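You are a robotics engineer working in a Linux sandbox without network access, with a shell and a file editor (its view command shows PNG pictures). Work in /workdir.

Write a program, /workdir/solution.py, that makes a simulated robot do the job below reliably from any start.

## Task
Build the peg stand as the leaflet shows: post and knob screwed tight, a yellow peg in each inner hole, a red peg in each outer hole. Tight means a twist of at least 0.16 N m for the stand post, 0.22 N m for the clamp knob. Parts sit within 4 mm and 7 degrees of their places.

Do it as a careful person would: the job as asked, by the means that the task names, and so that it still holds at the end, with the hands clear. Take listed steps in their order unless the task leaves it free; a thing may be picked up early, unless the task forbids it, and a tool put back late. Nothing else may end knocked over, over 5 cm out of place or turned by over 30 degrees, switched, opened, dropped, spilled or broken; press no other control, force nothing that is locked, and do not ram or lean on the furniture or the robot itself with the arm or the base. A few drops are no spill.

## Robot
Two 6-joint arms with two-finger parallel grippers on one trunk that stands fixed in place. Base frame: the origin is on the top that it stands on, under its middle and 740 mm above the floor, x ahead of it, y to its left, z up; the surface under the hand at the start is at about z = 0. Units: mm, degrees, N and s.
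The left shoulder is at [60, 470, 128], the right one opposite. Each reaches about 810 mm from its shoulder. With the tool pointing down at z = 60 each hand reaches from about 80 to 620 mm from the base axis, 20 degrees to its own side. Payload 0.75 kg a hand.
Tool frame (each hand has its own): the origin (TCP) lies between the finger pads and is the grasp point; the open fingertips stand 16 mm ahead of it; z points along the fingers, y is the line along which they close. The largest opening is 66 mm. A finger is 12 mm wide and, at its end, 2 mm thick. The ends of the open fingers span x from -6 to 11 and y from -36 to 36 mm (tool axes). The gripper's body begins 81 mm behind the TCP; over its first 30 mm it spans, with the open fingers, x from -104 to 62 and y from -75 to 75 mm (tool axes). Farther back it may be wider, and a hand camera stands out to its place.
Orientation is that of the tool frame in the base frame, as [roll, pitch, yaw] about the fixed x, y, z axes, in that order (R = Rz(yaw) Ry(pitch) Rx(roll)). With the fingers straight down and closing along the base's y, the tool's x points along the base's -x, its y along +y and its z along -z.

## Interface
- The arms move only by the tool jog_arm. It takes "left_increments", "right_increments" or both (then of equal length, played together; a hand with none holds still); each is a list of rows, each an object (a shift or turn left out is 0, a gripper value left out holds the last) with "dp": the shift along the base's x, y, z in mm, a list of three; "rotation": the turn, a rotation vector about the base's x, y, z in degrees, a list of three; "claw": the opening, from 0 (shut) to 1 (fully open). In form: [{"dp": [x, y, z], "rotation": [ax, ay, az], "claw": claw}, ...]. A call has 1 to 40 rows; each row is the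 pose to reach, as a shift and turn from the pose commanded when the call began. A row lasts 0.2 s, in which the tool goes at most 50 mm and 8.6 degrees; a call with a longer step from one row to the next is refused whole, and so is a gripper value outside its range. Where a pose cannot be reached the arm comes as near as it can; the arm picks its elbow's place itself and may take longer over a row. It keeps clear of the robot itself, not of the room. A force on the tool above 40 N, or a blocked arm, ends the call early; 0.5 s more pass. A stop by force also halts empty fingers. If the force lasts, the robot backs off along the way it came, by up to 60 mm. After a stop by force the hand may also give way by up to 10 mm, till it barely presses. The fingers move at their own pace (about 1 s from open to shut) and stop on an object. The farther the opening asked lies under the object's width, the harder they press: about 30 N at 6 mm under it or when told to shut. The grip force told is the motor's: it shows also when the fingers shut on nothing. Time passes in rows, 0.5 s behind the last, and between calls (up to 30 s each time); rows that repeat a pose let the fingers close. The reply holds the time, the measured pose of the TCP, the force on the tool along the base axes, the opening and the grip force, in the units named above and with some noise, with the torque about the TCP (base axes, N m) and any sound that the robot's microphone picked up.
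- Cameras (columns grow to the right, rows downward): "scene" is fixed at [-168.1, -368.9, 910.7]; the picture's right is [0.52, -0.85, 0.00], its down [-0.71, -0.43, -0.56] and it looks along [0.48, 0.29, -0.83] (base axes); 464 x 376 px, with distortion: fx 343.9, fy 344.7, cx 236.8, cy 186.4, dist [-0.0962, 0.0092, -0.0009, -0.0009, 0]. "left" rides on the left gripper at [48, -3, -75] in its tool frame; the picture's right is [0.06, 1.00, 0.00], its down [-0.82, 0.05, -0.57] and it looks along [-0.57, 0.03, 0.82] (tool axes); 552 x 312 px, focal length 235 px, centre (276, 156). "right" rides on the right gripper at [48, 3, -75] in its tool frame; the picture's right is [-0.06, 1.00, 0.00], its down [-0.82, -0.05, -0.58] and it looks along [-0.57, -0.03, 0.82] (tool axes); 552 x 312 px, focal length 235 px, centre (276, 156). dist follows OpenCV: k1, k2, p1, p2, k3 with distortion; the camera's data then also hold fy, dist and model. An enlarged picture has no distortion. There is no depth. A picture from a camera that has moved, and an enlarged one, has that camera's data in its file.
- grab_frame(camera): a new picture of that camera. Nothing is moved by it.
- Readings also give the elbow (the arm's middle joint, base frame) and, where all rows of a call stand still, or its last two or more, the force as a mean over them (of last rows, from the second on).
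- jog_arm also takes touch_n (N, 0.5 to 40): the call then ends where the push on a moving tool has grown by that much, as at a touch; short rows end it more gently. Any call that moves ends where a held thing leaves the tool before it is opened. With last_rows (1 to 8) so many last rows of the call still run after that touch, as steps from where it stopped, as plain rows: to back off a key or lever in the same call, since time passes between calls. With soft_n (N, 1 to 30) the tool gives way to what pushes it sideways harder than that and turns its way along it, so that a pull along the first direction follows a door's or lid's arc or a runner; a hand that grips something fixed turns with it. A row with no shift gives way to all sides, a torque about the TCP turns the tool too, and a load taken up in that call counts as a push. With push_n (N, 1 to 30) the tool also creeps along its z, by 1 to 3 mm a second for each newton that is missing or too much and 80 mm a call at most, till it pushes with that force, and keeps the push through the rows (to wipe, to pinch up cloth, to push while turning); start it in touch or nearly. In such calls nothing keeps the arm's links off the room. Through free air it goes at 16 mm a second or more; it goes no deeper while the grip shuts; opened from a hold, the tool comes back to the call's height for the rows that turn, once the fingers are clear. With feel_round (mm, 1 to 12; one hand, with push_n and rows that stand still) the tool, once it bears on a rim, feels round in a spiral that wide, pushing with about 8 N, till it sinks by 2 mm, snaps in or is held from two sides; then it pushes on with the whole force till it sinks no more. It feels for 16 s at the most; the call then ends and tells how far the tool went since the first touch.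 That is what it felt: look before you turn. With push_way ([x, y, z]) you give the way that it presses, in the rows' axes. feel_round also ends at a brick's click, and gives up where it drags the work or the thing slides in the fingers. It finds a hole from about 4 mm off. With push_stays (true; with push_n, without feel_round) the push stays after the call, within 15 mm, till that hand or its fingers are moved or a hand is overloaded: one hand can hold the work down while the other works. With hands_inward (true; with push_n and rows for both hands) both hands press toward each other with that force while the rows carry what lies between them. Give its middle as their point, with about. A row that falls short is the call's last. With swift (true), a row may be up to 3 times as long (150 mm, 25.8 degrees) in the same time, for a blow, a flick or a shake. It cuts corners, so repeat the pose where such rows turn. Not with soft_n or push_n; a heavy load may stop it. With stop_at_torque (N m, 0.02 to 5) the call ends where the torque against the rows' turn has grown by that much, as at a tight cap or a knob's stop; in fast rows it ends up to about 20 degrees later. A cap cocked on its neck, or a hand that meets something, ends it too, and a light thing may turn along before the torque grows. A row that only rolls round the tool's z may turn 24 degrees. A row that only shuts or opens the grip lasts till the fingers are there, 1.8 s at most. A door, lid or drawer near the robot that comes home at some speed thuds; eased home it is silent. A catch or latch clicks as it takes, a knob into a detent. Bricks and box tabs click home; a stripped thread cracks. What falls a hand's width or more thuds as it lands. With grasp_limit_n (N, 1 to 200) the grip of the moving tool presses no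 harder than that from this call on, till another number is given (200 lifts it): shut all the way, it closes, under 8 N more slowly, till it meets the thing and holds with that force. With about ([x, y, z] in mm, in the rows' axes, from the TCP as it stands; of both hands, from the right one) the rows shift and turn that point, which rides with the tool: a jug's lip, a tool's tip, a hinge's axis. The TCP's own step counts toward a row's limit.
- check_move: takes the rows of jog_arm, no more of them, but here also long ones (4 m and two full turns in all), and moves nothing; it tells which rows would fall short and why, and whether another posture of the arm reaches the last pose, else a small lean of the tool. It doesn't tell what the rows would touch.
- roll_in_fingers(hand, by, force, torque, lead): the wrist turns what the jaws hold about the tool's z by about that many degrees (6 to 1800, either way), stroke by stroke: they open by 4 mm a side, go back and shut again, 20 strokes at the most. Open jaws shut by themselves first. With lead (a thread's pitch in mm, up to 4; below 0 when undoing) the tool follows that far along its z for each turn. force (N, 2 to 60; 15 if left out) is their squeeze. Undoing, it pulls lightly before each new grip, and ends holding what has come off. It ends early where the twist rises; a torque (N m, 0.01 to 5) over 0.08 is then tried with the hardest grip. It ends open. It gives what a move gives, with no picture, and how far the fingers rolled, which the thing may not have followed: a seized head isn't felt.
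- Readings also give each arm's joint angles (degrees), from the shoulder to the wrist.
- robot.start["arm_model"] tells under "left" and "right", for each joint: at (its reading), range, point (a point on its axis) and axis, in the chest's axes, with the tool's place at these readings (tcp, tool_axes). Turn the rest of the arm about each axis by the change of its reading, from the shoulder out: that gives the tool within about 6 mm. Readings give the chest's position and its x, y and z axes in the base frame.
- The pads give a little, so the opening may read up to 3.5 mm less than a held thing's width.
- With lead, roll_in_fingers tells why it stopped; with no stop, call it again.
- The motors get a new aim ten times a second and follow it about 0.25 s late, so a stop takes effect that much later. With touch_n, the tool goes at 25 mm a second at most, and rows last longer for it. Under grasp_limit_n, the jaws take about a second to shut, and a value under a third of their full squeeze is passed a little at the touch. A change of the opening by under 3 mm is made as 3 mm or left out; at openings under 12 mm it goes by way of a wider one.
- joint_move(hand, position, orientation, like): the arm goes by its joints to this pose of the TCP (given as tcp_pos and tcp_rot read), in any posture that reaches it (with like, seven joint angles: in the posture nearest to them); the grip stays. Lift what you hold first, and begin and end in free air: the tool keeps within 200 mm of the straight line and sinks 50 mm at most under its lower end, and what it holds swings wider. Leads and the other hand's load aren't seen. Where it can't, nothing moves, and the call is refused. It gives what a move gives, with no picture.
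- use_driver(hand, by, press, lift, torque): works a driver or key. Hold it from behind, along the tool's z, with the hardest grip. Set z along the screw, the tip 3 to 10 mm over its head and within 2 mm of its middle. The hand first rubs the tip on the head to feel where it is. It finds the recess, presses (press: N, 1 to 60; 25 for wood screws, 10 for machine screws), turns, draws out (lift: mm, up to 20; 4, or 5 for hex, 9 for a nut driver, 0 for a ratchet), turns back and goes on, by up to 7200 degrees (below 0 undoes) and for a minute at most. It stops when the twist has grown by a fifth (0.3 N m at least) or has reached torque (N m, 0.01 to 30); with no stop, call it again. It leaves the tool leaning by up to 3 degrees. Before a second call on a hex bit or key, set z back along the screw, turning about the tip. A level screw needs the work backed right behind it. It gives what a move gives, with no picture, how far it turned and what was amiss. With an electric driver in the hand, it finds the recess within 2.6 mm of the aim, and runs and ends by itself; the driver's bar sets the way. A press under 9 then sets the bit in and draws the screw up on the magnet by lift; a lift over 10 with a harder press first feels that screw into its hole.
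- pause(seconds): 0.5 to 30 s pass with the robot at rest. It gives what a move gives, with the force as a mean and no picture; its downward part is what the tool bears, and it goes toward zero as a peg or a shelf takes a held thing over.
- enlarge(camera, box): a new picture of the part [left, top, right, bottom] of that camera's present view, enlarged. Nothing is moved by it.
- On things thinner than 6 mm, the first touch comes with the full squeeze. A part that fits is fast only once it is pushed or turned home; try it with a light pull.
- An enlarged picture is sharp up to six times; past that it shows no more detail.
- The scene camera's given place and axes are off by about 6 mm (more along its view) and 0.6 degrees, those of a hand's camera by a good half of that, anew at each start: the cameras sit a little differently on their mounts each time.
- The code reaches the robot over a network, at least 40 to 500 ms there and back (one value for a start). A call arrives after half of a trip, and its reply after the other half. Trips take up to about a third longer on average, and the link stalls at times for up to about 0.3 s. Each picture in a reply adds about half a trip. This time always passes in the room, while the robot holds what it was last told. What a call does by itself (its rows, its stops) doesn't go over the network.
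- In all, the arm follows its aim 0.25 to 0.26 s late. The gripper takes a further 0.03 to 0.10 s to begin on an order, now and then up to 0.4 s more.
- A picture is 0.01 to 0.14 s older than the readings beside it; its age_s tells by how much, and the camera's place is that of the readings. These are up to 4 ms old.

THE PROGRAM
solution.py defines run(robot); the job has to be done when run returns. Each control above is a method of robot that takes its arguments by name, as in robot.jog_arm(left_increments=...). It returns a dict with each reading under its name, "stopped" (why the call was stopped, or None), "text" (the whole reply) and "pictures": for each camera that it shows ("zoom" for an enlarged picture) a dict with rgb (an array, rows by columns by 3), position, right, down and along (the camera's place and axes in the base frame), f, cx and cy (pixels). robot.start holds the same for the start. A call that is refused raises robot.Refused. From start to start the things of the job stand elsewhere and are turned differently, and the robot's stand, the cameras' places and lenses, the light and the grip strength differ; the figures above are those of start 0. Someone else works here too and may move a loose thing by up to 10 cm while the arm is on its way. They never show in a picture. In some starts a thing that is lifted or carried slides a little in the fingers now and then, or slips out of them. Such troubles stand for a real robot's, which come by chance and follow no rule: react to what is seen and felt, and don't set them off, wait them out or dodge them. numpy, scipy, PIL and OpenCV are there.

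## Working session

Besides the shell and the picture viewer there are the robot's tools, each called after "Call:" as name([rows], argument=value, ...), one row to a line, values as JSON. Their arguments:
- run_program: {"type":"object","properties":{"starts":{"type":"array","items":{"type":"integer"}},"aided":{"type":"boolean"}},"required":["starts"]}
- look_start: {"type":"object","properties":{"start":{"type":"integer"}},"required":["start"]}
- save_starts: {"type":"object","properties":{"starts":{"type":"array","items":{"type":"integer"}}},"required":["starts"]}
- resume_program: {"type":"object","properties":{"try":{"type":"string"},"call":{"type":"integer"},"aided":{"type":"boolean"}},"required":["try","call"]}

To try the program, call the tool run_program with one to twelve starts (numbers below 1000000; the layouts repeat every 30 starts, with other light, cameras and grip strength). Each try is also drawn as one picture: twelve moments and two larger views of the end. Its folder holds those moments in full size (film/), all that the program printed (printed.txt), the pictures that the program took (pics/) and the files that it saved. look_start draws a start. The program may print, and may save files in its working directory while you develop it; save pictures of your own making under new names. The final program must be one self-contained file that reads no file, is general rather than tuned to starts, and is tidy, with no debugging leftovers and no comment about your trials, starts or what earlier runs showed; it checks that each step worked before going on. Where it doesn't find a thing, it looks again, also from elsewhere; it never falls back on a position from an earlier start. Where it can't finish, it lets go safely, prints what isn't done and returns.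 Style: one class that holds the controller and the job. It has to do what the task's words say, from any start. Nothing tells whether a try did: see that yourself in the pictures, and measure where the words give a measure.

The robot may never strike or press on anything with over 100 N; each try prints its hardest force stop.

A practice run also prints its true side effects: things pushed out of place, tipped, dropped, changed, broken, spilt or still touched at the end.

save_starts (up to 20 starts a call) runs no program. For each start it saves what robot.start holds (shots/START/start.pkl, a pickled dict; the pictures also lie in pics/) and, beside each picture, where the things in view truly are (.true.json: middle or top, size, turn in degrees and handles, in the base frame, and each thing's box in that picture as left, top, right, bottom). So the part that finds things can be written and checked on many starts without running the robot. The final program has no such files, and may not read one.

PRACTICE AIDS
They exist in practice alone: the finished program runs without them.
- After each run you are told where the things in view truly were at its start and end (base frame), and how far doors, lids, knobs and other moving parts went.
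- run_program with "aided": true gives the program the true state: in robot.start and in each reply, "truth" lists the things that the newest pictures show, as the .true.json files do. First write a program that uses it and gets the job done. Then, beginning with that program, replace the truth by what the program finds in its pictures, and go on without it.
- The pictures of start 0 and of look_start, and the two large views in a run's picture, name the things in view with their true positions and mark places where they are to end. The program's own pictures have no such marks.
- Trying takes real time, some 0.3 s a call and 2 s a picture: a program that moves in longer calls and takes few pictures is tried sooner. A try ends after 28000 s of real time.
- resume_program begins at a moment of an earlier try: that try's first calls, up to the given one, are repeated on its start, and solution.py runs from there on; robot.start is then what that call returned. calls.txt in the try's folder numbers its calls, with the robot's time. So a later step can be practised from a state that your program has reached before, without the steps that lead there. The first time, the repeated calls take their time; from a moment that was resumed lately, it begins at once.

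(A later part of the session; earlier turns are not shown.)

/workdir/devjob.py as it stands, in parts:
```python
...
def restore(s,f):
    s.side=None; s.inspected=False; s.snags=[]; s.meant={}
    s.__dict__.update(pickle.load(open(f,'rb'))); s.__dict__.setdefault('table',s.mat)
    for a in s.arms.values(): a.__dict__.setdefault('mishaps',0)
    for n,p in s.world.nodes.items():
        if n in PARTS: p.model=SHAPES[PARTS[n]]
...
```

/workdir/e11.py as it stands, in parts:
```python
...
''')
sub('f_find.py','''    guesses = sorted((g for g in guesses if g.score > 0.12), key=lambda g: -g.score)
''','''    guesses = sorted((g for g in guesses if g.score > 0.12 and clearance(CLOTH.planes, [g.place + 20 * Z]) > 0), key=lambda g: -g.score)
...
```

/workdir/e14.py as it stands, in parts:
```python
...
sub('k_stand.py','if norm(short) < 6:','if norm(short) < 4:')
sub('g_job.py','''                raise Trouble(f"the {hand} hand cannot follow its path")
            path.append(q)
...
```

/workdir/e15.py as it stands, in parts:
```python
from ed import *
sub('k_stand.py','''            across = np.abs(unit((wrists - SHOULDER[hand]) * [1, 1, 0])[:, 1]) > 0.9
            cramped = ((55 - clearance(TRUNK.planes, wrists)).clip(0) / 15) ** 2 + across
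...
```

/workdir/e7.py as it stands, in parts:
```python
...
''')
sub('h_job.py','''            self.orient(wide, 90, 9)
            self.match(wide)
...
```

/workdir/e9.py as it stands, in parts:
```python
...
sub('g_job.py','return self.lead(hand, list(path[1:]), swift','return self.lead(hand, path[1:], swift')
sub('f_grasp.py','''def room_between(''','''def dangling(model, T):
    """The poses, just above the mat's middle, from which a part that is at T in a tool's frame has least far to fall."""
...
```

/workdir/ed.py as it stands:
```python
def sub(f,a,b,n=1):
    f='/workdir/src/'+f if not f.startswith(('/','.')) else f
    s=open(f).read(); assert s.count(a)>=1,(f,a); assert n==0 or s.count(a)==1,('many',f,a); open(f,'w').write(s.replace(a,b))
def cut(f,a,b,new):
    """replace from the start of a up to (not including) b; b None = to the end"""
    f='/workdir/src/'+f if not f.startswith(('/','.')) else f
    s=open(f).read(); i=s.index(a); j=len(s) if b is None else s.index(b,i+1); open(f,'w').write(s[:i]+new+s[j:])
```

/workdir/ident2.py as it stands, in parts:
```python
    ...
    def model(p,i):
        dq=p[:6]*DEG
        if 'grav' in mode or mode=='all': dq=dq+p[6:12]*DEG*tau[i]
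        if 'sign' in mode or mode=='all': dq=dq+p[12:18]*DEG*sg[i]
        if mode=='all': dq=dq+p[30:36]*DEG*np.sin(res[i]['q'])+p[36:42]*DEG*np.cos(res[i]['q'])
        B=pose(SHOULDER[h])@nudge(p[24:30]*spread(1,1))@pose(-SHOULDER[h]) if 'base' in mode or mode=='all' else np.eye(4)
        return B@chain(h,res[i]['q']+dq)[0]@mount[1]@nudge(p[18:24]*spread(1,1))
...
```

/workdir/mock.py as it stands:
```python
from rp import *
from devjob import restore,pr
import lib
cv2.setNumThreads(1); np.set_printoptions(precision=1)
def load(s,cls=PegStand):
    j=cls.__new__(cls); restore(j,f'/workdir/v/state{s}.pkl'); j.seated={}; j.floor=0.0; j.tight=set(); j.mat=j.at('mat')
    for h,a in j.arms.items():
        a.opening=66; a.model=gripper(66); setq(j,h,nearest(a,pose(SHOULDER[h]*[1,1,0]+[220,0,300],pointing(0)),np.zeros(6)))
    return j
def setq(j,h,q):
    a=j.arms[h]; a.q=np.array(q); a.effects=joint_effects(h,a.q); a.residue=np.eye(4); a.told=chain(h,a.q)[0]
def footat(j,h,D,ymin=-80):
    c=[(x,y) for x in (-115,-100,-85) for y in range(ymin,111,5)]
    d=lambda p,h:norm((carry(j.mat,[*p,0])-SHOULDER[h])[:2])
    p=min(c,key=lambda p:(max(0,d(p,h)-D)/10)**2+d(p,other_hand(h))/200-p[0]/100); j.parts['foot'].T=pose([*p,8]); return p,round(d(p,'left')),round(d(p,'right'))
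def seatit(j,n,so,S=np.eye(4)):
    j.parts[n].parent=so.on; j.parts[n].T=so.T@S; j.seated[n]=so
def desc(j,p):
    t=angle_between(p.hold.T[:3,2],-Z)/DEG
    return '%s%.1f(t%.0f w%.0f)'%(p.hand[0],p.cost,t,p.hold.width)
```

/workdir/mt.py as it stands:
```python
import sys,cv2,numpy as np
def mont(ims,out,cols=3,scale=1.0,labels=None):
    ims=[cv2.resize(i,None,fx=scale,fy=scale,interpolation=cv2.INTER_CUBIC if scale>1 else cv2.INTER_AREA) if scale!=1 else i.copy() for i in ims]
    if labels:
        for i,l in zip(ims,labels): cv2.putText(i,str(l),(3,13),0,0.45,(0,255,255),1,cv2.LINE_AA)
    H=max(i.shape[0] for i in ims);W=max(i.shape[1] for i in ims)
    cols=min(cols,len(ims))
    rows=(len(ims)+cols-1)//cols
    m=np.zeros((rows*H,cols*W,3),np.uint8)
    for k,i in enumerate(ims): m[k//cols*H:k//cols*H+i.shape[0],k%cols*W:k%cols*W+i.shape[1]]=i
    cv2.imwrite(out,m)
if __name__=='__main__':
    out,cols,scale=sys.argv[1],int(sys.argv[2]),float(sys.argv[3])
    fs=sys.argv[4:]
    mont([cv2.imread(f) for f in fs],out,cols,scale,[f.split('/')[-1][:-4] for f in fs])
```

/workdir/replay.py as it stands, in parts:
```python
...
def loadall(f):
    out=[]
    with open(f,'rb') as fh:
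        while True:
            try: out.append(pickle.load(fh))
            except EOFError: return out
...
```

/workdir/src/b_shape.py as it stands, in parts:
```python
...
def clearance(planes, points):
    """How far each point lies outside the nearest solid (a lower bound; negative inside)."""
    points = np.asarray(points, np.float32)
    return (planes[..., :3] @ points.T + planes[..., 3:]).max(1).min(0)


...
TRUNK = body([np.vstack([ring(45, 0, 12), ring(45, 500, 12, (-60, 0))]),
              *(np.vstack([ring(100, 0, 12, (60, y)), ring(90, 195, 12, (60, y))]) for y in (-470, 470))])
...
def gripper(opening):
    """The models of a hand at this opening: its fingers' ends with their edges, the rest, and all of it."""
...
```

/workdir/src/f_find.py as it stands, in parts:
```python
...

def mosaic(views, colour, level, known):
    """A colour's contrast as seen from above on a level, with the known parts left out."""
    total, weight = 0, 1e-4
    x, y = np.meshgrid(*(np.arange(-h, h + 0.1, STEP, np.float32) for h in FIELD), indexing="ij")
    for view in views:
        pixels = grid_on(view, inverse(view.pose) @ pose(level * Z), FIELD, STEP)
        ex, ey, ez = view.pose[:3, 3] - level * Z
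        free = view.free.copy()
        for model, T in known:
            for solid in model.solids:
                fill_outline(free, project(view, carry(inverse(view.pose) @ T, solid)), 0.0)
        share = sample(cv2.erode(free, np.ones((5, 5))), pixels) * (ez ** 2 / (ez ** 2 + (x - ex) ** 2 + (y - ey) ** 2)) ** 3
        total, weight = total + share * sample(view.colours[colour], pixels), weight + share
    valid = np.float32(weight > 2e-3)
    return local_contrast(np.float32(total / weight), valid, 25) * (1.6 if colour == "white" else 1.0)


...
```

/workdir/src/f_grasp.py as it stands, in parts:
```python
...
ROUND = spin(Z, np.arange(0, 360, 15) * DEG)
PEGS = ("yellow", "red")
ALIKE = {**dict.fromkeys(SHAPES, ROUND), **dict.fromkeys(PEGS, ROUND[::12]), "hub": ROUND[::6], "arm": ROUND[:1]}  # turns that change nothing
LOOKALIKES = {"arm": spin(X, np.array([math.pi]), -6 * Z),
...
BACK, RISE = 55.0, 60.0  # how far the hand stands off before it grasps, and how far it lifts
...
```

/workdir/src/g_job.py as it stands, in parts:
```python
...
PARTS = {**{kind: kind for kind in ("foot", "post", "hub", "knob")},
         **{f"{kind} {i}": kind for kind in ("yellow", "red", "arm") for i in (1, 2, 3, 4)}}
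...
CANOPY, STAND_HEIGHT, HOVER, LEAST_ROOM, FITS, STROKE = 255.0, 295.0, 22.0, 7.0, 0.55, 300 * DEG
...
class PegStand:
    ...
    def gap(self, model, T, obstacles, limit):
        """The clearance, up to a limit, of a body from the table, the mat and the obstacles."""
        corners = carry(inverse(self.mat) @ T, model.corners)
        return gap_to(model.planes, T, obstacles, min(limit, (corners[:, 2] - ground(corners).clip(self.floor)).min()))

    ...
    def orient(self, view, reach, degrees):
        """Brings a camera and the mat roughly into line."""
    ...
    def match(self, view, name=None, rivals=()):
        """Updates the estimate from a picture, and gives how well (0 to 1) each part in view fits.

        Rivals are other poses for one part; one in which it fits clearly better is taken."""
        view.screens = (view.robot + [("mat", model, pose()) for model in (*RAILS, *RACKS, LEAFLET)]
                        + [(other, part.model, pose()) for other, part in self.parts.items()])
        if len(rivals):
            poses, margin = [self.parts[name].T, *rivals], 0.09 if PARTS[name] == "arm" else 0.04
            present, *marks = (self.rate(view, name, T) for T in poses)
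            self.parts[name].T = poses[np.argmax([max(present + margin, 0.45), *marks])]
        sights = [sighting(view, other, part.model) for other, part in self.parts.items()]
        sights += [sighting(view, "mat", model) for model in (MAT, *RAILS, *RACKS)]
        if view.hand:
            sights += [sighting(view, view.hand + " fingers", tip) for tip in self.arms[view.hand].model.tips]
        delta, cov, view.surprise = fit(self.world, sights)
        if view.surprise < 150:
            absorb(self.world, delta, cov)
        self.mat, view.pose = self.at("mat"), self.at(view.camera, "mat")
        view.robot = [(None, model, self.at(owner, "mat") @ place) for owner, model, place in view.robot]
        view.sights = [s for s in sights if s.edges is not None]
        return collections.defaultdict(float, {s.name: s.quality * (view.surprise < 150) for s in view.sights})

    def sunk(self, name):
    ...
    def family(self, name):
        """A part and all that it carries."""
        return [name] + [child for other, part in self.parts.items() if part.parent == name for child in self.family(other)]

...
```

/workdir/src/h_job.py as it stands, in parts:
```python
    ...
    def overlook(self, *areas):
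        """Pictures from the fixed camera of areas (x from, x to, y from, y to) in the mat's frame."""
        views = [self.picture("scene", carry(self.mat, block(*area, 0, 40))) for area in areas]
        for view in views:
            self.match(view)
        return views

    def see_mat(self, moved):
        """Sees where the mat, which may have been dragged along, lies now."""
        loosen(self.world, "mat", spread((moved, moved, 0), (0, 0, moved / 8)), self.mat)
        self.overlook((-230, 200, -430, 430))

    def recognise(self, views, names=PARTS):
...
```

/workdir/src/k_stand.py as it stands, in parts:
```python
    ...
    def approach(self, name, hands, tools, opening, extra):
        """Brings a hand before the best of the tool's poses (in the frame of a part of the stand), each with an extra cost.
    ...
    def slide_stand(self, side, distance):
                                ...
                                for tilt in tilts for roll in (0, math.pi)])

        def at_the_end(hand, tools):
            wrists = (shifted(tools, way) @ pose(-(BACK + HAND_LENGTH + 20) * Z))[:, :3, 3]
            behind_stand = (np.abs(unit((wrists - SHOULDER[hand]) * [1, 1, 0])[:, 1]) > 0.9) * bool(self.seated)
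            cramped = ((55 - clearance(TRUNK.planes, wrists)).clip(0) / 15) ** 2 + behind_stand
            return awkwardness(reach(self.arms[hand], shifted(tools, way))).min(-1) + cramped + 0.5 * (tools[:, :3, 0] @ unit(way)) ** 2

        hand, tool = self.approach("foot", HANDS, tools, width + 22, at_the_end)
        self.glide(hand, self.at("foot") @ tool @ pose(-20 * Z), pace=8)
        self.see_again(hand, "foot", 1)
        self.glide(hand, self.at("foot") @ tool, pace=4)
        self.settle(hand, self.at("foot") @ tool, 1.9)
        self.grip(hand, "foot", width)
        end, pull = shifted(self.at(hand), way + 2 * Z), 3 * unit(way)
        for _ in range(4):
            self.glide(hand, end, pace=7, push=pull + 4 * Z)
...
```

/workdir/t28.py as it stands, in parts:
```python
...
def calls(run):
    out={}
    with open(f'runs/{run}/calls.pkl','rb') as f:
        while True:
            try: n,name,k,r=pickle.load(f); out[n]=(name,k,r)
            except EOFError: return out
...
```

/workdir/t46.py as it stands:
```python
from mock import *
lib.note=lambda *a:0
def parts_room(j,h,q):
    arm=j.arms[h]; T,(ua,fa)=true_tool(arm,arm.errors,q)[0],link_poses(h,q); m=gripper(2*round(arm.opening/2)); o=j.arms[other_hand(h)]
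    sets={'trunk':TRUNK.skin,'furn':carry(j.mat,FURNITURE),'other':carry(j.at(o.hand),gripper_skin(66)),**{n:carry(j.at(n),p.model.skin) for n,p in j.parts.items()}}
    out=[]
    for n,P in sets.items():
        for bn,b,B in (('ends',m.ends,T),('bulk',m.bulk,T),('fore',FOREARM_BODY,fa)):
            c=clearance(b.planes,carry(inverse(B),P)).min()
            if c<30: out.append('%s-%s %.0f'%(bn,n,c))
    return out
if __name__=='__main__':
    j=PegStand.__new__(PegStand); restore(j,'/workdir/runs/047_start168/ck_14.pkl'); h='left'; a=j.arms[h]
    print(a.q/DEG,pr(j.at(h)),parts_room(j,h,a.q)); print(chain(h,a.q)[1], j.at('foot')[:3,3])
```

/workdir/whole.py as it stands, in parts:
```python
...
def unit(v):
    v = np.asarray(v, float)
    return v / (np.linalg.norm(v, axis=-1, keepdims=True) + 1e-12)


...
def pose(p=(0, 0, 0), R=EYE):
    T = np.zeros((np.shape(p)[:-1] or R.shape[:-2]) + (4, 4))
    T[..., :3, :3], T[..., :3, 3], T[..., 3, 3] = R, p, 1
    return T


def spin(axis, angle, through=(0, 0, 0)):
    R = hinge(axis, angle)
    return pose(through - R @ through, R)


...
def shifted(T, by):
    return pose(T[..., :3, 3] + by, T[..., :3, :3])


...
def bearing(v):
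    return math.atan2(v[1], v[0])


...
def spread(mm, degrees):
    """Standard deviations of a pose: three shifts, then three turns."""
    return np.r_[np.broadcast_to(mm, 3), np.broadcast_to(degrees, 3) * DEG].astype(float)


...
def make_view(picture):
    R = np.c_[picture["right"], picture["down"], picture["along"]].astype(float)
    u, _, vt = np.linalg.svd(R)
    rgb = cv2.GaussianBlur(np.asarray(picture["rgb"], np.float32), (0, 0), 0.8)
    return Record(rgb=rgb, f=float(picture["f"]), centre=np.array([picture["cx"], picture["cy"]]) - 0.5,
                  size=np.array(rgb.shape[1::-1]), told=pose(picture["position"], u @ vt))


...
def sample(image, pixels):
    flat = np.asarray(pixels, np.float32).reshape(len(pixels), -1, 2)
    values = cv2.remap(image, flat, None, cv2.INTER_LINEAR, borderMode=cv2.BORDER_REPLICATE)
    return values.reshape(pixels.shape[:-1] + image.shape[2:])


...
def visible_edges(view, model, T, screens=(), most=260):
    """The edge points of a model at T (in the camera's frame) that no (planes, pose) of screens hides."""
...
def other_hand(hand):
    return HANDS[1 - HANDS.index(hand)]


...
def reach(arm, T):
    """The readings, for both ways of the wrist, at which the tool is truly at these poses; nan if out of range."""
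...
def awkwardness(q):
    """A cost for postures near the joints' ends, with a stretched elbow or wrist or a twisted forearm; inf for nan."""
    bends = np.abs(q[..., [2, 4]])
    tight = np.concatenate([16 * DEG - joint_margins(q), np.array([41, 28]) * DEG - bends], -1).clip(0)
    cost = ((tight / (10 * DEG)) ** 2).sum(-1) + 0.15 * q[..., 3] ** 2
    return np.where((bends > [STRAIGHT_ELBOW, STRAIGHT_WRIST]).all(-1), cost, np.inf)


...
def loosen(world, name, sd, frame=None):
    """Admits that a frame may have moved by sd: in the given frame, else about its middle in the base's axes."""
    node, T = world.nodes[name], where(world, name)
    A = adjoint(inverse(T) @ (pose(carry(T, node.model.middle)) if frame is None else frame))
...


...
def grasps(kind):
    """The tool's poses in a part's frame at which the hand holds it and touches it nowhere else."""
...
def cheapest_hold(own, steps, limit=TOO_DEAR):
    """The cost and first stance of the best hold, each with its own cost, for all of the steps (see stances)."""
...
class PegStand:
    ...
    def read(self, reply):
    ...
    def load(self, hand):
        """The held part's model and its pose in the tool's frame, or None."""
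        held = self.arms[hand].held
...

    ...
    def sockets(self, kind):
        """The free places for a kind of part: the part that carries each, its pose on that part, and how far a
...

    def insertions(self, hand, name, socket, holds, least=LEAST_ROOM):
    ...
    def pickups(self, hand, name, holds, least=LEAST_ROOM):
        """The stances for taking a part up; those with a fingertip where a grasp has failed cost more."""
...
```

```bash
cd /workdir; nproc; sed -n 95,128p src/b_shape.py; sed -n 943,1000p runs/048_start185/log.txt | cut -c1-200; python mt.py v/m.png 3 1.1 runs/048_start185/o/0{709,713,750,756,767,785}.jpg
```

```text
2
    model.slack = slack
    return model


GREEN, WHITE, RED, YELLOW = (-1, 1, 0), (0.2, 0.3, 0.5), (1, -1, 0), (0.5, 0.5, -1)
WOOD, BLACK = (1, 0, -0.7), (-0.33,) * 3
QUARTERS = [spin(Z, k * math.pi / 2) for k in range(4)]
PEG_HEAD = [(6.3, 45), (8.15, 50), (8.15, 61.4), (12.5, 61.4), (12.5, 72.2), (9.2, 76)]
PEG_CLIP = [block(-4.5, 4.5, -6.5, 6.5, 8.5, 46), block(-4.5, 4.5, -6.5, 6.5, 0, 8.5) * ([[1, 0.54, 1], [1, 1, 1]] * 4)]
FOOT_RADIUS, DISH_RADIUS, STEEL_RADIUS = 85, 81, 4
RIM = np.array([ring(radius, z, 24) for radius in (DISH_RADIUS + 0.7, FOOT_RADIUS) for z in (12, 21.7)])
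SHAPES = {
    "foot": shape(GREEN, [(FOOT_RADIUS, 0), (FOOT_RADIUS, 12), (24, 12), (12, 26), (3.6, 26), (3.6, 40)], slack=0.25,
                  circles=[(FOOT_RADIUS, 21.7), (DISH_RADIUS, 21.7), (DISH_RADIUS, 12)],
                  walls=[RIM[:, [i - 1, i]].reshape(-1, 3) for i in range(24)]),
    "post": shape(WHITE, [(11.2, 0), (11.2, 192), (16.3, 198), (16.3, 200), (3.05, 200), (3.05, 245.5), (2.2, 246.5)]),
    "hub": shape(GREEN, [(10.4, 21.6), (10.4, 34)], circles=[(4.4, 34), (4.4, 0)],
                 blocks=[carry(Q, block(-29, 29, -8.5, 8.5, 0, 22)) for Q in QUARTERS[:2]],
                 pockets=[carry(Q, block(11.8, 25.4, -5.4, 5.4, 4, 22)) for Q in QUARTERS]),
    "knob": shape(GREEN, [(24.2, 0.2), (24.2, 4.1), (15.9, 4.1), (15.9, 19.6)], circles=[(4.2, 19.6), (4.2, 0.2)]),
    "arm": shape(WHITE, circles=[(8.9, z, x, 0) for z in (-0.3, -11.6) for x in (63, 115)],
                 blocks=[block(33, 133, -13.5, 13.5, -11.6, -0.3), block(0, 33, -7.4, 7.4, -11.6, -0.3),
                         block(0, 12.9, -5.1, 5.1, -29.6, -11.6)]),
    "red": shape(RED, PEG_HEAD, PEG_CLIP),
    "yellow": shape(YELLOW, PEG_HEAD, PEG_CLIP),
}
for _model in SHAPES.values():
    _model.skin = np.vstack([skin(_model.solids, max(5.0, _model.radius / 16)), _model.points[::5]])

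PALM = [block(-36, 36, -75, 75, -135, -81), block(-104, -36, -28, 28, -135, -81), block(30, 62, -16, 16, -112, -66),
        block(-36, 36, -36, 36, -235, -135)]
FINGERTIP = np.array([2.0, 0.0, 16.0])
HAND_EXTREMES = np.array([(0, -75, -76, 1), (0, 75, -76, 1), (-104, 0, -76, 1), (62, 0, -61, 1), (2, 0, 16.5, 1)])
FOREARM_BODY, UPPER_ARM_BODY = body([block(-36, 36, -36, 36, -20, 300)]), body([block(-40, 50, -40, 40, -40, 330)])
[744 1284s] PICK red 3 right cost 0.0 w 25 T [-10.6   0.   71.4] tilt 80
[745 1288s]    jaws r 41.0 -> 40.4 0.2
[749 1302s]    travel r pick [  45.     8.8  107.1    6.1   58.  -144.6] calls 4 miss 2.8 cpu 0.2
[750 1302s]   see r f591 chi 0 r3:74 rightF:87 rightF:85 mat []
[750 1302s]      red 3 true [ 361. -159.   18.] tilt 84 yaw 68 err [4.1 1.  0.1] dtilt 0.7
[751 1304s]    glide r [  1.6   5.4 -34.7] err [ 0.1  0.4 -0.1] [ 0.  -0.1  0. ] F [ 2.  -0.8  2.6] 
[752 1304s]   see r f455 chi 0 r3:72 rightF:86 rightF:87 mat []
[752 1304s]      red 3 true [ 361. -159.   18.] tilt 84 yaw 68 err [4.3 1.1 0.8] dtilt 0.7
[753 1306s]    glide r [  1.2   2.6 -19. ] err [-0.3 -0.4 -0.4] [ 0.  -0.5 -0.1] F [1.2 0.6 3.3] 
[754 1307s]    jaws r 0 -> 23.4 32.6
[755 1309s]    glide r [ 0.  0. 60.] err [ 1.6  0.2 -0.1] [-0.3  0.  -0. ] F [-0.4  0.8 -5.8] 
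[756 1309s]   see r f387 chi 5 foot:85 r3:70 rightF:88 rightF:82 mat [70]
[756 1309s]      red 3 true [ 363. -159.   78.] tilt 84 yaw 53 err [5.3 0.2 0.9] dtilt 0.2
[756 1309s]   picked, slip [-0.9  0.  -1.3] [-1.  -0.9  0.8]
[761 1329s]    travel r bring [ 26.7   7.5 108.    4.5  68.5  30.9] calls 5 miss 4.5 cpu 0.5
[762 1329s]   see r f385 chi 0 r3:68 rightF:88 rightF:88 mat [87]
[762 1329s]      red 3 true [ 336. -294.   75.] tilt 83 yaw -119 err [5.4 0.6 1.3] dtilt -0.4
[762 1329s] PUT DOWN right [   7.3 -315.    12. ] [-0. 83. -0.]
[763 1331s]    glide r [  1.7  -0.1 -50. ] err [0.5 0.1 0.4] [-0.   0.1 -0.1] F [0.3 0.8 3.2] push
[764 1333s]    glide r [ -0.5  -0.1 -10.9] err [0.4 0.2 2.2] [ 0.1  0.2 -0. ] F [0.9 0.4 6.7] push
[765 1334s]    jaws r 41.0 -> 41.4 0.1
[766 1336s]    glide r [ 4.2 -1.9 54.8] err [0.9 0.4 1.4] [ 0.3  0.  -0.1] F [-0.2  0.1 -4.2] 
[766 1336s] PICK red 3 right cost 0.0 w 25 T [-9.4  0.  79.9] tilt 50
[767 1336s]    jaws r 41.0 -> 41.4 0.3
[769 1344s]    travel r pick [  19.2   31.9   79.1   13.6  101.1 -155.5] calls 2 miss 3.8 cpu 0.1
[770 1344s]   see r f691 chi 3 r3:80 rightF:81 rightF:86 mat [83, 86]
[770 1344s]      red 3 true [ 338. -289.   18.] tilt 84 yaw 115 err [ 5.   0.4 -0.6] dtilt -0.3
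[771 1347s]    glide r [-17.4   7.8 -29.2] err [-0.9  0.7 -0. ] [-0.2 -0.   0. ] F [2.4 0.7 1.8] 
[772 1347s]   see r f626 chi 1 r3:81 rightF:83 rightF:87 mat [86]
[772 1347s]      red 3 true [ 338. -289.   18.] tilt 84 yaw 115 err [ 4.4  0.3 -1. ] dtilt -0.4
[773 1349s]    glide r [-10.9   0.1 -16.8] err [0.2 0.5 0.8] [-0.2  0.  -0. ] F [ 9.6  2.5 -3.4] 
[774 1350s]    jaws r 0 -> 23.4 32.5
[775 1352s]    glide r [ 0.  0. 60.] err [-0.5 -0.4  0.7] [-0.2  0.  -0. ] F [ 0.2 -1.1 -4.6] 
[776 1352s]   see r f581 chi 3 r2:82 r3:82 mat [88, 82, 78]
[776 1352s]      red 3 true [ 337. -290.   79.] tilt 85 yaw 116 err [ 5.   1.9 -0.5] dtilt -1.1
[776 1352s]   picked, slip [ 1.1 -0.1  0.7] [-0.  -0.4  0.7]
[776 1352s] INSERT red 3 right arm 1 0 cost 0.1
[780 1367s]    travel r insert [ 78.7 -15.3  93.4  16.2  53.4 160.7] calls 4 miss 8.9 cpu 0.2
[781 1367s]   see r f589 chi 3 y2:87 arm1:84 r3:81 mat [87, 88]
[781 1367s]      red 3 true [ 95. -34. 321.] tilt 3 yaw -98 err [ 2.5  1.6 -0.2] dtilt -1.1
[782 1368s]    jaws l 66 -> 66.0 0.2
[785 1378s]    travel l watch [-57.    6.9  81.7 -59.   79.4 114.6] calls 3 miss 4.0 cpu 0.1
[786 1378s]   RIVAL red 3 4 of 12 mark 0.66 -> 0.74
[786 1378s]   see l f482 chi 8 y3:85 arm1:87 r3:80 leftF:86 leftF:80 mat []
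[786 1378s]      red 3 true [ 95. -33. 321.] tilt 3 yaw -98 err [ 2.6 -0.5 -0.5] dtilt -0.7
[786 1378s]      arm 1 true [140. -31. 252.] tilt 1 yaw -174 err [ 3.3  0.5 -0.7] dtilt 0.5 | tip [-1.2  4.8 79.1] lean [-0.7 -0.6] sd [0.8 0.6 0.3]
[786 1378s] TROUBLE the red 3 lies otherwise in the hand than planned ['fit_part', 'insert', 'insert', 'measure']
[787 1379s]    jaws r 0 -> 23.4 33.5
[788 1379s]   see s f440 chi 1 foot:74 arm2:80 mat [83, 81]
[789 1379s]   see s f896 chi 2 foot:70 arm2:81 mat [83]
[789 1379s] checkpoint 26 call 789
[789 1379s]   yaws foot 49.0 post -112.0 hub 97.0 knob 69.0
[789 1379s] STEP fit_part ('red',)
[792 1389s]    travel l park [  8.6 -25.1 101.1  -2.1 103.5  11.2] calls 3 miss 3.8 cpu 0.1
[792 1389s] TROUBLE no way to change the grip on the red 3 ['fit_part', 'regrip', 'change_of_grip']
[793 1395s]    jaws r 0 -> 23.4 32.7
[794 1395s]   see s f440 chi 1 foot:73 arm2:81 mat [83, 81]
[795 1395s]   see s f896 chi 1 foot:75 arm2:83 mat [83][ WARN:0@0.027] global loadsave.cpp:275 findDecoder imread_('runs/048_start185/o/0767.jpg'): can't open/read file: check file path/integrity
[ WARN:0@0.027] global loadsave.cpp:275 findDecoder imread_('runs/048_start185/o/0785.jpg'): can't open/read file: check file path/integrity
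Traceback (most recent call last):
  File "/workdir/mt.py", line 15, in <module>
    mont([cv2.imread(f) for f in fs],out,cols,scale,[f.split('/')[-1][:-4] for f in fs])
    ~~~~^^^^^^^^^^^^^^^^^^^^^^^^^^^^^^^^^^^^^^^^^^^^^^^^^^^^^^^^^^^^^^^^^^^^^^^^^^^^^^^^
  File "/workdir/mt.py", line 3, in mont
    ims=[cv2.resize(i,None,fx=scale,fy=scale,interpolation=cv2.INTER_CUBIC if scale>1 else cv2.INTER_AREA) if scale!=1 else i.copy() for i in ims]
         ~~~~~~~~~~^^^^^^^^^^^^^^^^^^^^^^^^^^^^^^^^^^^^^^^^^^^^^^^^^^^^^^^^^^^^^^^^^^^^^^^^^^^^^^^^^^^^^^^
cv2.error: OpenCV(4.12.0) /io/opencv/modules/imgproc/src/resize.cpp:4208: error: (-215:Assertion failed) !ssize.empty() in function 'resize'
```

```bash
cd /workdir; cat > t53.py <<'E'
from t46 import *
import glob,re
def worst(j,kind,least,limit):
    G=grasps(kind); own=np.array([h.cost+h.lever for h in G]); names=[n for n in PARTS if PARTS[n]==kind]
    I=[j.insertions('right',names[0],so,G,least) for so in j.sockets(kind)]
    C=np.array([[cheapest_hold(own,[P,i],limit)[0] for i in I] for P in [j.pickups('right',n,G,least) for n in names]])
    C[C>=limit]=99
    return C[linear_sum_assignment(C)].max()
ds=sorted(glob.glob('/workdir/runs/04[78]_start*'))[int(sys.argv[1])::2]
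for d in ds:
    L=open(d+'/log.txt').read().split('\n')
    for i,l in enumerate(L):
        m=re.search(r'checkpoint (\d+)',l)
        if m: ck=int(m.group(1))
        if "STEP fit_part ('red" in l: break
    j=PegStand.__new__(PegStand); restore(j,d+'/ck_%02d.pkl'%ck); T0=j.parts['foot'].T.copy(); y0=bearing(j.at('hub')[:3,0])/DEG%90
    out=[]
    for yaw in (-10,0,8,16,45,55):
        j.parts['foot'].T=T0@spin(Z,(yaw-y0)*DEG); a=worst(j,'red',7,5.5)
        out.append('%.1f'%a if a<99 else '[%.1f]'%worst(j,'red',3.5,9))
    print(d[-8:],j.at('foot')[:2,3].round(),'yaw %d'%y0,*out,flush=True)
E
export OMP_NUM_THREADS=1; (python t53.py 0 > /tmp/a0 &  python t53.py 1 > /tmp/a1; wait); cat /tmp/a0 /tmp/a1; for f in runs/0{39,40,41,43,44,45,46,47,48}_start*/log.txt; do grep -B1 "STEP fit_part ('red" $f 2>/dev/null| grep yaws | head -1 | sed 's/.*hub //; s/ knob.*//'; done | python -c "
import sys
print(sorted(round((float(x)+15)%90-15) for x in sys.stdin if x.strip() and x.strip()[-1].isdigit() and ' ' not in x.strip()))"
```

```text
start152 [316. -56.] yaw 28 1.5 1.4 1.1 1.3 1.1 3.2
start160 [266. -27.] yaw 12 [2.9] [2.8] 2.5 1.9 1.1 3.3
start164 [274. -40.] yaw 23 1.8 1.7 1.7 1.7 0.9 1.0
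start169 [240. -28.] yaw 20 3.5 [2.6] 2.9 2.0 0.8 0.9
start174 [253. -30.] yaw 20 [2.6] [2.5] 4.7 2.0 0.9 1.5
start178 [269. -40.] yaw 34 1.6 1.4 1.4 1.4 0.8 1.0
start180 [256. -29.] yaw 38 2.9 3.0 3.4 2.0 1.0 1.0
start183 [234. -19.] yaw 33 3.8 [5.6] 3.2 2.1 1.3 1.0
start185 [221. -20.] yaw 6 3.4 [2.3] [2.3] 2.2 1.3 1.3
start187 [262. -25.] yaw 37 [2.5] 1.9 1.8 1.8 1.4 2.2
start193 [257. -44.] yaw 29 1.4 1.3 1.3 1.3 0.8 0.9
start196 [269. -18.] yaw 33 [3.5] 2.1 1.7 1.7 1.5 [2.4]
start159 [285. -50.] yaw 31 2.1 2.0 2.0 1.0 0.9 1.2
start162 [252. -38.] yaw 19 3.4 4.2 2.3 1.7 0.9 1.3
start168 [270. -43.] yaw 28 [2.1] 4.3 2.3 2.0 0.8 0.9
start170 [244. -22.] yaw 32 2.6 [2.1] [2.1] 2.3 0.8 1.0
start175 [235. -14.] yaw 27 4.1 [99.0] [99.0] 2.1 1.4 1.1
start179 [310. -63.] yaw 36 1.3 1.2 1.2 1.2 0.8 1.3
start181 [271. -34.] yaw 25 [2.7] 4.6 2.3 2.0 0.8 1.1
start184 [256. -28.] yaw 29 [99.0] 4.4 3.6 1.8 0.9 1.1
start186 [265.  28.] yaw 22 [99.0] 3.6 3.4 3.4 3.5 [99.0]
start191 [256. -32.] yaw 30 1.7 1.7 1.7 1.7 0.8 1.0
start195 [287. -50.] yaw 34 1.5 1.4 1.4 1.2 0.8 1.4
start197 [242.  -1.] yaw 32 [3.4] [2.9] [2.7] [2.7] 1.6 3.3
[3, 7, 13, 15, 16, 17, 20, 20, 21, 22, 22, 22, 22, 22, 22, 23, 23, 23, 23, 23, 24, 24, 24, 25, 25, 25, 26, 26, 27, 27, 28, 28, 28, 29, 30, 31, 31, 31, 32, 33, 33, 33, 34, 34, 34, 34, 35, 35, 36, 37, 38, 38, 39, 39, 39, 40, 42]
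```

```bash
cd /workdir; sed -n 95,180p src/e_world.py; ls runs/048_start197/pics | head -5; cat t45.py; cat mock.py | head -80
```

```text
def relative(world, sight, delta, known):
    """A sighted part's pose in the camera's frame, and how the errors move it there."""
    (C, G_camera), (T, G) = (locate(world, n, delta, known) for n in (sight.view.camera, sight.name))
    return inverse(C) @ T, adjoint(inverse(C)) @ (G - G_camera)


def find_edges(world, sight, delta, known):
    T, J = relative(world, sight, delta, known)
    to_camera = inverse(known[sight.view.camera][0])
    middle, near = carry(T, sight.model.middle), []
    for owner, model, place in sight.view.screens:
        if owner != sight.name or model is not sight.model:
            S = to_camera @ locate(world, owner, delta, known)[0] @ place
            centre = carry(S, model.middle)
            foot = middle * np.clip(centre @ middle / (middle @ middle), 0, 1)
            if norm(centre - foot) < model.radius + sight.model.radius * norm(foot) / norm(middle):
                near.append((model.planes, S))
    sight.edges = visible_edges(sight.view, sight.model, T, near)
    return T, J


def pixel_rows(view, seen):
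    """How the pixel of a point moves with a twist in the camera's frame."""
    push = np.c_[np.eye(2), -seen[:2] / seen[2]] * view.f / seen[2]
    return np.c_[push, push @ cross_matrix(-seen)]


def pixel_doubt(sight, T, J, cov):
    rows = pixel_rows(sight.view, carry(T, sight.edges.points.mean(0))) @ J
    return rows, rows @ cov @ rows.T


def sighting(view, name, model):
    return Record(view=view, name=name, model=model, quality=0.0, edges=None)


def rough_fit(world, sights):
    """Slides each part into its place in the picture, the least doubtful first."""
    delta, cov, waiting = np.zeros(len(world.cov)), world.cov, []
    known = {}
    for sight in sights:
        T, J = find_edges(world, sight, delta, known)
        if sight.edges is not None:
            sight.doubt = math.sqrt(np.trace(pixel_doubt(sight, T, J, cov)[1]))
            waiting.append((sight.doubt / (np.ptp(sight.edges.pixels, axis=0).min() + 5) / sight.edges.share, sight))
    waiting = [sight for _, sight in sorted(waiting, key=lambda pair: pair[0])]
    for sight in waiting:
        if sight.doubt < 2.5:
            continue
        T, J = find_edges(world, sight, delta, {})
        if sight.edges is None:
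            continue
        rows, flat = pixel_doubt(sight, T, J, cov)
        if np.trace(flat) > 2.5 ** 2:
            normals = sight.edges.normals
            noise = 2.0 ** 2 * np.linalg.inv(normals.T @ normals / len(normals) + 1e-3 * np.eye(2))
            gain = cov @ rows.T @ np.linalg.inv(flat + noise)
            delta, cov = delta + gain @ best_slide(sight.view, [sight.edges], flat), cov - gain @ rows @ cov
    return delta, waiting


def fit(world, sights, least=0.55):
    """Fits the parts' edges in the pictures. Gives the errors, their covariance and how surprising they are."""
    delta, sights = rough_fit(world, sights)
    size = len(world.cov)
    information, pull = np.zeros((size, size)), np.zeros(size)
    for reach, blurs, floor in ((9, (4.5, 3.2, 2.3), 0), (6, (2.2, 1.7, 1.3), 0), (4, (1.2, 1.0), 0.8 * least),
                                (3, (0.9, 0.9), least)):
        known = {}
        for sight in sights:
            find_edges(world, sight, delta, known)
            sight.quality = 0.0
        sights = [s for s in sights if s.edges is not None]
        for sight in sights:
            trace_edges(sight.view, sight.edges, reach)
        for blur in blurs:
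            information, pull, known = np.zeros((size, size)), np.zeros(size), {}
            for sight in sights:
                T, J = relative(world, sight, delta, known)
                H, g, sight.quality = edge_equations(sight.view, sight.edges, T, blur)
                if sight.quality >= floor:
                    information += J.T @ H @ J
                    pull += J.T @ g
            pull = np.linalg.solve(np.eye(size) + information @ world.cov, pull + information @ delta)
            delta = world.cov @ pull
    return delta, np.linalg.solve(np.eye(size) + world.cov @ information, world.cov), float(delta @ pull)
000_left.json
000_left.png
000_right.json
000_right.png
000_scene.json
from replay import *
import re
for a in sys.argv[1:]:
    f,n=a.split(':'); n=int(n); os.chdir('/workdir')
    cks=[(int(m[2]),m[1]) for m in re.finditer(r'checkpoint (\d+) call (\d+)',open(f'runs/{f}/log.txt').read())]
    c=max(k for k in cks if k[0]<n)
    j=again('runs/'+f,f'/workdir/runs/{f}/ck_{c[1]}.pkl'); m0=j.match
    def match(*a,**k):
        r=m0(*a,**k)
        if j.robot.n>=n: raise End
        return r
    j.match=match
    try: PegStand.next_step(j)()
    except End: pass
    except Trouble as e: print('trouble',e)
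    print(a); os.system(f"grep '^\\[{n} ' log.txt | cut -c1-150")
from rp import *
from devjob import restore,pr
import lib
cv2.setNumThreads(1); np.set_printoptions(precision=1)
def load(s,cls=PegStand):
    j=cls.__new__(cls); restore(j,f'/workdir/v/state{s}.pkl'); j.seated={}; j.floor=0.0; j.tight=set(); j.mat=j.at('mat')
    for h,a in j.arms.items():
        a.opening=66; a.model=gripper(66); setq(j,h,nearest(a,pose(SHOULDER[h]*[1,1,0]+[220,0,300],pointing(0)),np.zeros(6)))
    return j
def setq(j,h,q):
    a=j.arms[h]; a.q=np.array(q); a.effects=joint_effects(h,a.q); a.residue=np.eye(4); a.told=chain(h,a.q)[0]
def footat(j,h,D,ymin=-80):
    c=[(x,y) for x in (-115,-100,-85) for y in range(ymin,111,5)]
    d=lambda p,h:norm((carry(j.mat,[*p,0])-SHOULDER[h])[:2])
    p=min(c,key=lambda p:(max(0,d(p,h)-D)/10)**2+d(p,other_hand(h))/200-p[0]/100); j.parts['foot'].T=pose([*p,8]); return p,round(d(p,'left')),round(d(p,'right'))
def seatit(j,n,so,S=np.eye(4)):
    j.parts[n].parent=so.on; j.parts[n].T=so.T@S; j.seated[n]=so
def desc(j,p):
    t=angle_between(p.hold.T[:3,2],-Z)/DEG
    return '%s%.1f(t%.0f w%.0f)'%(p.hand[0],p.cost,t,p.hold.width)
```

```bash
cd /workdir; ls runs/048_start197/pics | sed -n 7,12p;  ls runs/048_start197/pics | wc -l; cat replay.py | head -50; cat runs/048_start197/pics/$(ls runs/048_start197/pics | sed -n 7p)
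```

```text
001_zoom.json
001_zoom.png
007_zoom.json
007_zoom.png
008_zoom.json
008_zoom.png
610
"""offline replay of a run's readings and pictures through the present code"""
from devjob import *
import devjob
from PIL import Image
def loadall(f):
    out=[]
    with open(f,'rb') as fh:
        while True:
            try: out.append(pickle.load(fh))
            except EOFError: return out
class End(BaseException): pass
class Replay:
    replay=True
    class Refused(Exception): pass
    def __init__(s,folder):
        st=int(folder.split('start')[1].strip('/')); f=folder+'/start.pkl'
        s.start=pickle.load(open(f if os.path.exists(f) else f'/workdir/shots/{st if os.path.exists(f"/workdir/shots/{st}") else st%30}/start.pkl','rb'))
        s.calls={c[0]:c for c in loadall(folder+'/calls.pkl')}; s.pics=sorted(glob.glob(folder+'/pics/*_zoom.png'),key=lambda f:int(os.path.basename(f).split('_')[0]))
        s.n=min(s.calls)-1 if min(s.calls)>3 else 0; s.last=s.start; s.job=None
    def step(s):
        if s.n+1 in s.calls: s.n+=1; s.last={**s.calls[s.n][3],'text':''}
        if s.job: s.job.robot.n=s.n
        return s.last
    def jog_arm(s,**k): return s.step()
    joint_move=pause=jog_arm
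    def enlarge(s,**k):
        while s.n+1 in s.calls: s.job.read(s.step())
        if not s.pics: raise End
        s.n+=1; s.job.robot.n=s.n; f=s.pics.pop(0); p=json.load(open(f[:-3]+'json')); p['rgb']=np.array(Image.open(f).convert('RGB'))
        return {'pictures':{'zoom':p},'text':'','time_s':s.last['time_s']}
class Again(Dev):
    def travel(s,h,goal):
        r=s.robot.r
        while r.n+1 in r.calls:
            c=r.calls[r.n+1]; k=c[2]; mine=k.get('hand')==h or (h+'_increments' in k and 'claw' not in k[h+'_increments'][0])
            if not mine: break
            s.read(r.step())
            if np.abs(s.arms[h].q-goal).max()<2*DEG: break
def again(folder,state=None,cls=Again):
    folder=os.path.abspath(folder); d='/tmp/re/'+os.path.basename(folder); os.system(f'rm -rf {d}; mkdir -p {d}'); os.chdir(d); LOG.clear()
    r=Replay(folder); j=cls(r,state); r.job=j
    if state:
        r.n=j.n; later=[l for l in open(folder+'/calls.txt') if 'enlarge' in l and int(l.split()[0])>j.n]; r.pics=r.pics[len(r.pics)-len(later):]
    return j
{"position": [-35.1, -414.9, 964.5], "right": [0.8373, -0.5467, 0.0], "down": [-0.4582, -0.7018, -0.5454], "along": [0.2982, 0.4567, -0.8382], "f": 329.6, "cx": 236.5, "cy": 187.8, "age_s": 0.039}
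```

```bash
cd /workdir; cat > t54.py <<'E'
from replay import *
R=collections.defaultdict(list)
for d in sorted(glob.glob('/workdir/runs/04[378]_start*')):
    pics=sorted(glob.glob(d+'/pics/*_zoom.png'),key=lambda f:int(os.path.basename(f).split('_')[0]))
    ns=[int(l.split()[0]) for l in open(d+'/calls.txt') if 'enlarge' in l]
    if len(ns)!=len(pics): print(d,len(ns),len(pics)); continue
    P=dict(zip(ns,pics))
    for n,S in loadall(d+'/sights.pkl'):
        S={k:v for k,v in S.items() if PARTS.get(k) in PEGS and v[1]>0.55}
        if not S or n not in P: continue
        p=json.load(open(P[n][:-3]+'json')); p['rgb']=np.array(Image.open(P[n]).convert('RGB')); v=make_view(p)
        for k,(T,q) in S.items():
            e=visible_edges(v,SHAPES['red'],T)
            if e is None: continue
            m=e.outer&(e.points[:,2]>61)
            if m.sum()<4: continue
            c=sample(v.rgb,(e.pixels-e.normals*(1.5+1.5*e.scale[:,None]))[m,None])[:,0]
            r,g,b=(c+12).T; sat=(r-b)/r>0.45
            if sat.sum()<4: continue
            R[PARTS[k]].append((np.median(((g-b)/(r-b+1e-3))[sat]),np.median((g/r)[sat]),d[-12:],n,k,round(float(e.scale.mean()),1),int(sat.sum())))
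pickle.dump(R,open('v/hue.pkl','wb'))
np.set_printoptions(precision=2)
for k,L in R.items():
    L=[x for x in L if '197' not in x[2]]
    for i in (0,1): print(k,len(L),np.percentile([x[i] for x in L],[0,0.1,1,5,50,95,99,99.9,100]))
    L.sort(); print(L[:8] if k=='yellow' else L[-8:])
E
time python t54.py
```

```text
yellow 5902 [-0.02  0.1   0.49  0.64  0.7   0.77  0.79  0.83  0.92]
yellow 5902 [0.26 0.31 0.64 0.72 0.76 0.82 0.85 0.87 0.96]
[(np.float32(-0.02148513), np.float32(0.40144232), '043_start119', 748, 'yellow 3', 1.3, 26), (np.float32(0.06606442), np.float32(0.38046473), '047_start164', 771, 'yellow 1', 2.0, 55), (np.float32(0.071367174), np.float32(0.38248196), '047_start164', 767, 'yellow 1', 2.0, 55), (np.float32(0.074607365), np.float32(0.33607346), '048_start193', 772, 'yellow 2', 1.3, 27), (np.float32(0.08401487), np.float32(0.32924214), '048_start193', 775, 'yellow 2', 1.3, 32), (np.float32(0.09167891), np.float32(0.33528072), '047_start170', 672, 'yellow 4', 1.3, 33), (np.float32(0.10033733), np.float32(0.30896288), '043_start101', 770, 'yellow 3', 1.3, 26), (np.float32(0.11077612), np.float32(0.27767378), '/043_start93', 822, 'yellow 4', 2.2, 9)]
red 5367 [0.02 0.06 0.09 0.11 0.14 0.21 0.6  0.75 0.84]
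red 5367 [0.25 0.26 0.28 0.3  0.34 0.44 0.73 0.8  0.88]
[(np.float32(0.7445104), np.float32(0.80085003), '047_start179', 668, 'red 2', 1.3, 48), (np.float32(0.74520206), np.float32(0.793304), '043_start119', 684, 'red 1', 2.4, 87), (np.float32(0.74539083), np.float32(0.8024175), '047_start152', 99, 'red 3', 1.0, 5), (np.float32(0.7478726), np.float32(0.8097683), '047_start152', 92, 'red 3', 1.0, 4), (np.float32(0.75154483), np.float32(0.7968712), '048_start186', 676, 'red 3', 1.9, 74), (np.float32(0.7533687), np.float32(0.8192411), '047_start152', 95, 'red 3', 1.0, 5), (np.float32(0.77227014), np.float32(0.8384117), '043_start102', 679, 'red 1', 1.3, 48), (np.float32(0.83805794), np.float32(0.8826001), '043_start119', 701, 'red 4', 1.3, 27)]
real	0m57.472s
user	0m46.296s
sys	0m3.203s
```

```bash
cd /workdir; cat > e16.py <<'E'
from ed import *
sub('f_find.py','''def mosaic(''','''def other_colour(sight, kind):
    """Whether what is taken for a red peg looks yellow, or the other way round."""
    edges = sight.edges
    r, g, b = sample(sight.view.rgb, (edges.pixels - edges.normals * (1.5 + 1.5 * edges.scale[:, None]))[None])[0].T + 12
    return kind in PEGS and np.mean((b < 0.55 * r) & ((g > 0.56 * r) == (kind == "red"))) > 0.55


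def mosaic(''')
sub('g_job.py','''        return collections.defaultdict(float, {s.name: s.quality * (view.surprise < 150) for s in view.sights})
''','''        return collections.defaultdict(float, {s.name: s.quality * (view.surprise < 150 and not other_colour(s, PARTS.get(s.name)))
                                               for s in view.sights})
''')
sub('f_grasp.py','PEGS = ("yellow", "red")\n','')
sub('b_shape.py','PEG_HEAD = [','PEGS = ("yellow", "red")\nPEG_HEAD = [')
sub('h_job.py','''        """Sees where the mat, which may have been dragged along, lies now."""
        loosen(self.world, "mat", spread((moved, moved, 0), (0, 0, moved / 8)), self.mat)
        self.overlook((-230, 200, -430, 430))
''','''        """Sees where the mat, which may have been dragged along, lies now; if it fits badly there, seeks it farther off."""
        loosen(self.world, "mat", spread((moved, moved, 0), (0, 0, moved / 8)), self.mat)
        view, = self.overlook((-230, 200, -430, 430))
        if np.mean([sight.quality for sight in view.sights if sight.name == "mat"] or 0) < FITS + 0.05:
            loosen(self.world, "mat", spread((40, 40, 0), (0, 0, 5)), self.mat)
            self.orient(view, 100, 10)
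            self.overlook((-230, 200, -430, 430))
''')
cut('k_stand.py','''        def at_the_end(hand, tools):''','''        hand, tool = self.approach("foot", HANDS, tools, width + 22''','''        def on_the_way(hand, tools):
            ends, obstacles = shifted(tools, way), self.obstacles(hand, (*self.family("foot"), other_hand(hand)))
            stages = ((gripper(width), shifted(tools, way / 2)), (gripper(66), ends), (gripper(66), ends @ pose(-BACK * Z)))
            room = np.min([[self.gap(model.bulk, T, obstacles, 25) for T in poses] for model, poses in stages], 0)
            wrists = (ends @ pose(-(BACK + HAND_LENGTH + 20) * Z))[:, :3, 3]
            behind_stand = (np.abs(unit((wrists - SHOULDER[hand]) * [1, 1, 0])[:, 1]) > 0.9) * bool(self.seated)
            cramped = ((55 - clearance(TRUNK.planes, wrists)).clip(0) / 15) ** 2 + ((25 - room) / 8) ** 2 + behind_stand
            return awkwardness(reach(self.arms[hand], ends)).min(-1) + cramped + 0.5 * (tools[:, :3, 0] @ unit(way)) ** 2

''')
sub('k_stand.py','width + 22, at_the_end)','width + 22, on_the_way)')
E
cat ed.py; python e16.py; grep -n "def on_the_way" -A14 src/k_stand.py; grep -n "def gripper" -B2 -A18 src/b_shape.py | head -50; grep -n "def gap_to" -A12 src/*.py
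```

```text
def sub(f,a,b,n=1):
    f='/workdir/src/'+f if not f.startswith(('/','.')) else f
    s=open(f).read(); assert s.count(a)>=1,(f,a); assert n==0 or s.count(a)==1,('many',f,a); open(f,'w').write(s.replace(a,b))
def cut(f,a,b,new):
    """replace from the start of a up to (not including) b; b None = to the end"""
    f='/workdir/src/'+f if not f.startswith(('/','.')) else f
    s=open(f).read(); i=s.index(a); j=len(s) if b is None else s.index(b,i+1); open(f,'w').write(s[:i]+new+s[j:])
144:        def on_the_way(hand, tools):
145-            ends, obstacles = shifted(tools, way), self.obstacles(hand, (*self.family("foot"), other_hand(hand)))
146-            stages = ((gripper(width), shifted(tools, way / 2)), (gripper(66), ends), (gripper(66), ends @ pose(-BACK * Z)))
147-            room = np.min([[self.gap(model.bulk, T, obstacles, 25) for T in poses] for model, poses in stages], 0)
148-            wrists = (ends @ pose(-(BACK + HAND_LENGTH + 20) * Z))[:, :3, 3]
149-            behind_stand = (np.abs(unit((wrists - SHOULDER[hand]) * [1, 1, 0])[:, 1]) > 0.9) * bool(self.seated)
150-            cramped = ((55 - clearance(TRUNK.planes, wrists)).clip(0) / 15) ** 2 + ((25 - room) / 8) ** 2 + behind_stand
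151-            return awkwardness(reach(self.arms[hand], ends)).min(-1) + cramped + 0.5 * (tools[:, :3, 0] @ unit(way)) ** 2
152-
153-        hand, tool = self.approach("foot", HANDS, tools, width + 22, on_the_way)
154-        self.glide(hand, self.at("foot") @ tool @ pose(-20 * Z), pace=8)
155-        self.see_again(hand, "foot", 1)
156-        self.glide(hand, self.at("foot") @ tool, pace=4)
157-        self.settle(hand, self.at("foot") @ tool, 1.9)
158-        self.grip(hand, "foot", width)
153-
154-@functools.lru_cache(maxsize=None)
155:def gripper(opening):
156-    """The models of a hand at this opening: its fingers' ends with their edges, the rest, and all of it."""
157-    tip, middle, root = ((-3.0, 7.0), (-0.1, 1.55)), ((-24, 19), (5.8, 28.5)), ((-28, 26), (3, 40))
158-    fingers = [taper(opening, side, {-44: middle, 16: tip}) for side in (1, -1)]
159-    tips = [shape(BLACK, blocks=[finger]) for finger in fingers]
160-    for model in tips:
161-        shown = model.points[:, 2] > -25
162-        model.points, model.ways = model.points[shown], model.ways[shown]
163-    roots = [taper(opening, side, {-81: root, -42: (middle[0], root[1])}) for side in (1, -1)]
164-    ends = [taper(opening, side, {-44: middle, 16: ((-4.0, 9.0), tip[1])}) for side in (1, -1)]
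165-    return Record(tips=tips, ends=body(ends), bulk=body(roots + PALM), fingers=body(fingers + roots),
166-                  body=body(fingers + roots + PALM))
167-
168-
169-@functools.lru_cache(maxsize=None)
170:def gripper_skin(opening):
171-    return skin(gripper(opening).body.solids, 10.0)
172-
173-
174-def ground(points):
175-    """The height of the mat or the table under points in the mat's frame."""
176-    return MAT_TOP * (np.abs(points[..., :2]) < MAT_SIZE).all(-1)
177-
178-
179-def cloud(points):
180-    """Points sorted into cells, so that the far ones can be passed over."""
181-    cells = np.floor(points / CELL).astype(int)
182-    _, first, cell = np.unique(cells @ [1, 1000, 1000000], return_index=True, return_inverse=True)
183-    return Record(points=points, cell=cell, centres=(cells[first] + 0.5) * CELL)
184-
185-
186-def gap_to(planes, T, obstacles, limit):
187-    """The clearance, up to a limit, between solids at T and a cloud."""
188-    back = inverse(T)
src/b_shape.py:186:def gap_to(planes, T, obstacles, limit):
src/b_shape.py-187-    """The clearance, up to a limit, between solids at T and a cloud."""
src/b_shape.py-188-    back = inverse(T)
src/b_shape.py-189-    near = clearance(planes, carry(back, obstacles.centres)) < limit + 0.87 * CELL
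src/b_shape.py-190-    if not near.any():
src/b_shape.py-191-        return limit
src/b_shape.py-192-    return min(limit, float(clearance(planes, carry(back, obstacles.points[near[obstacles.cell]])).min()))
```

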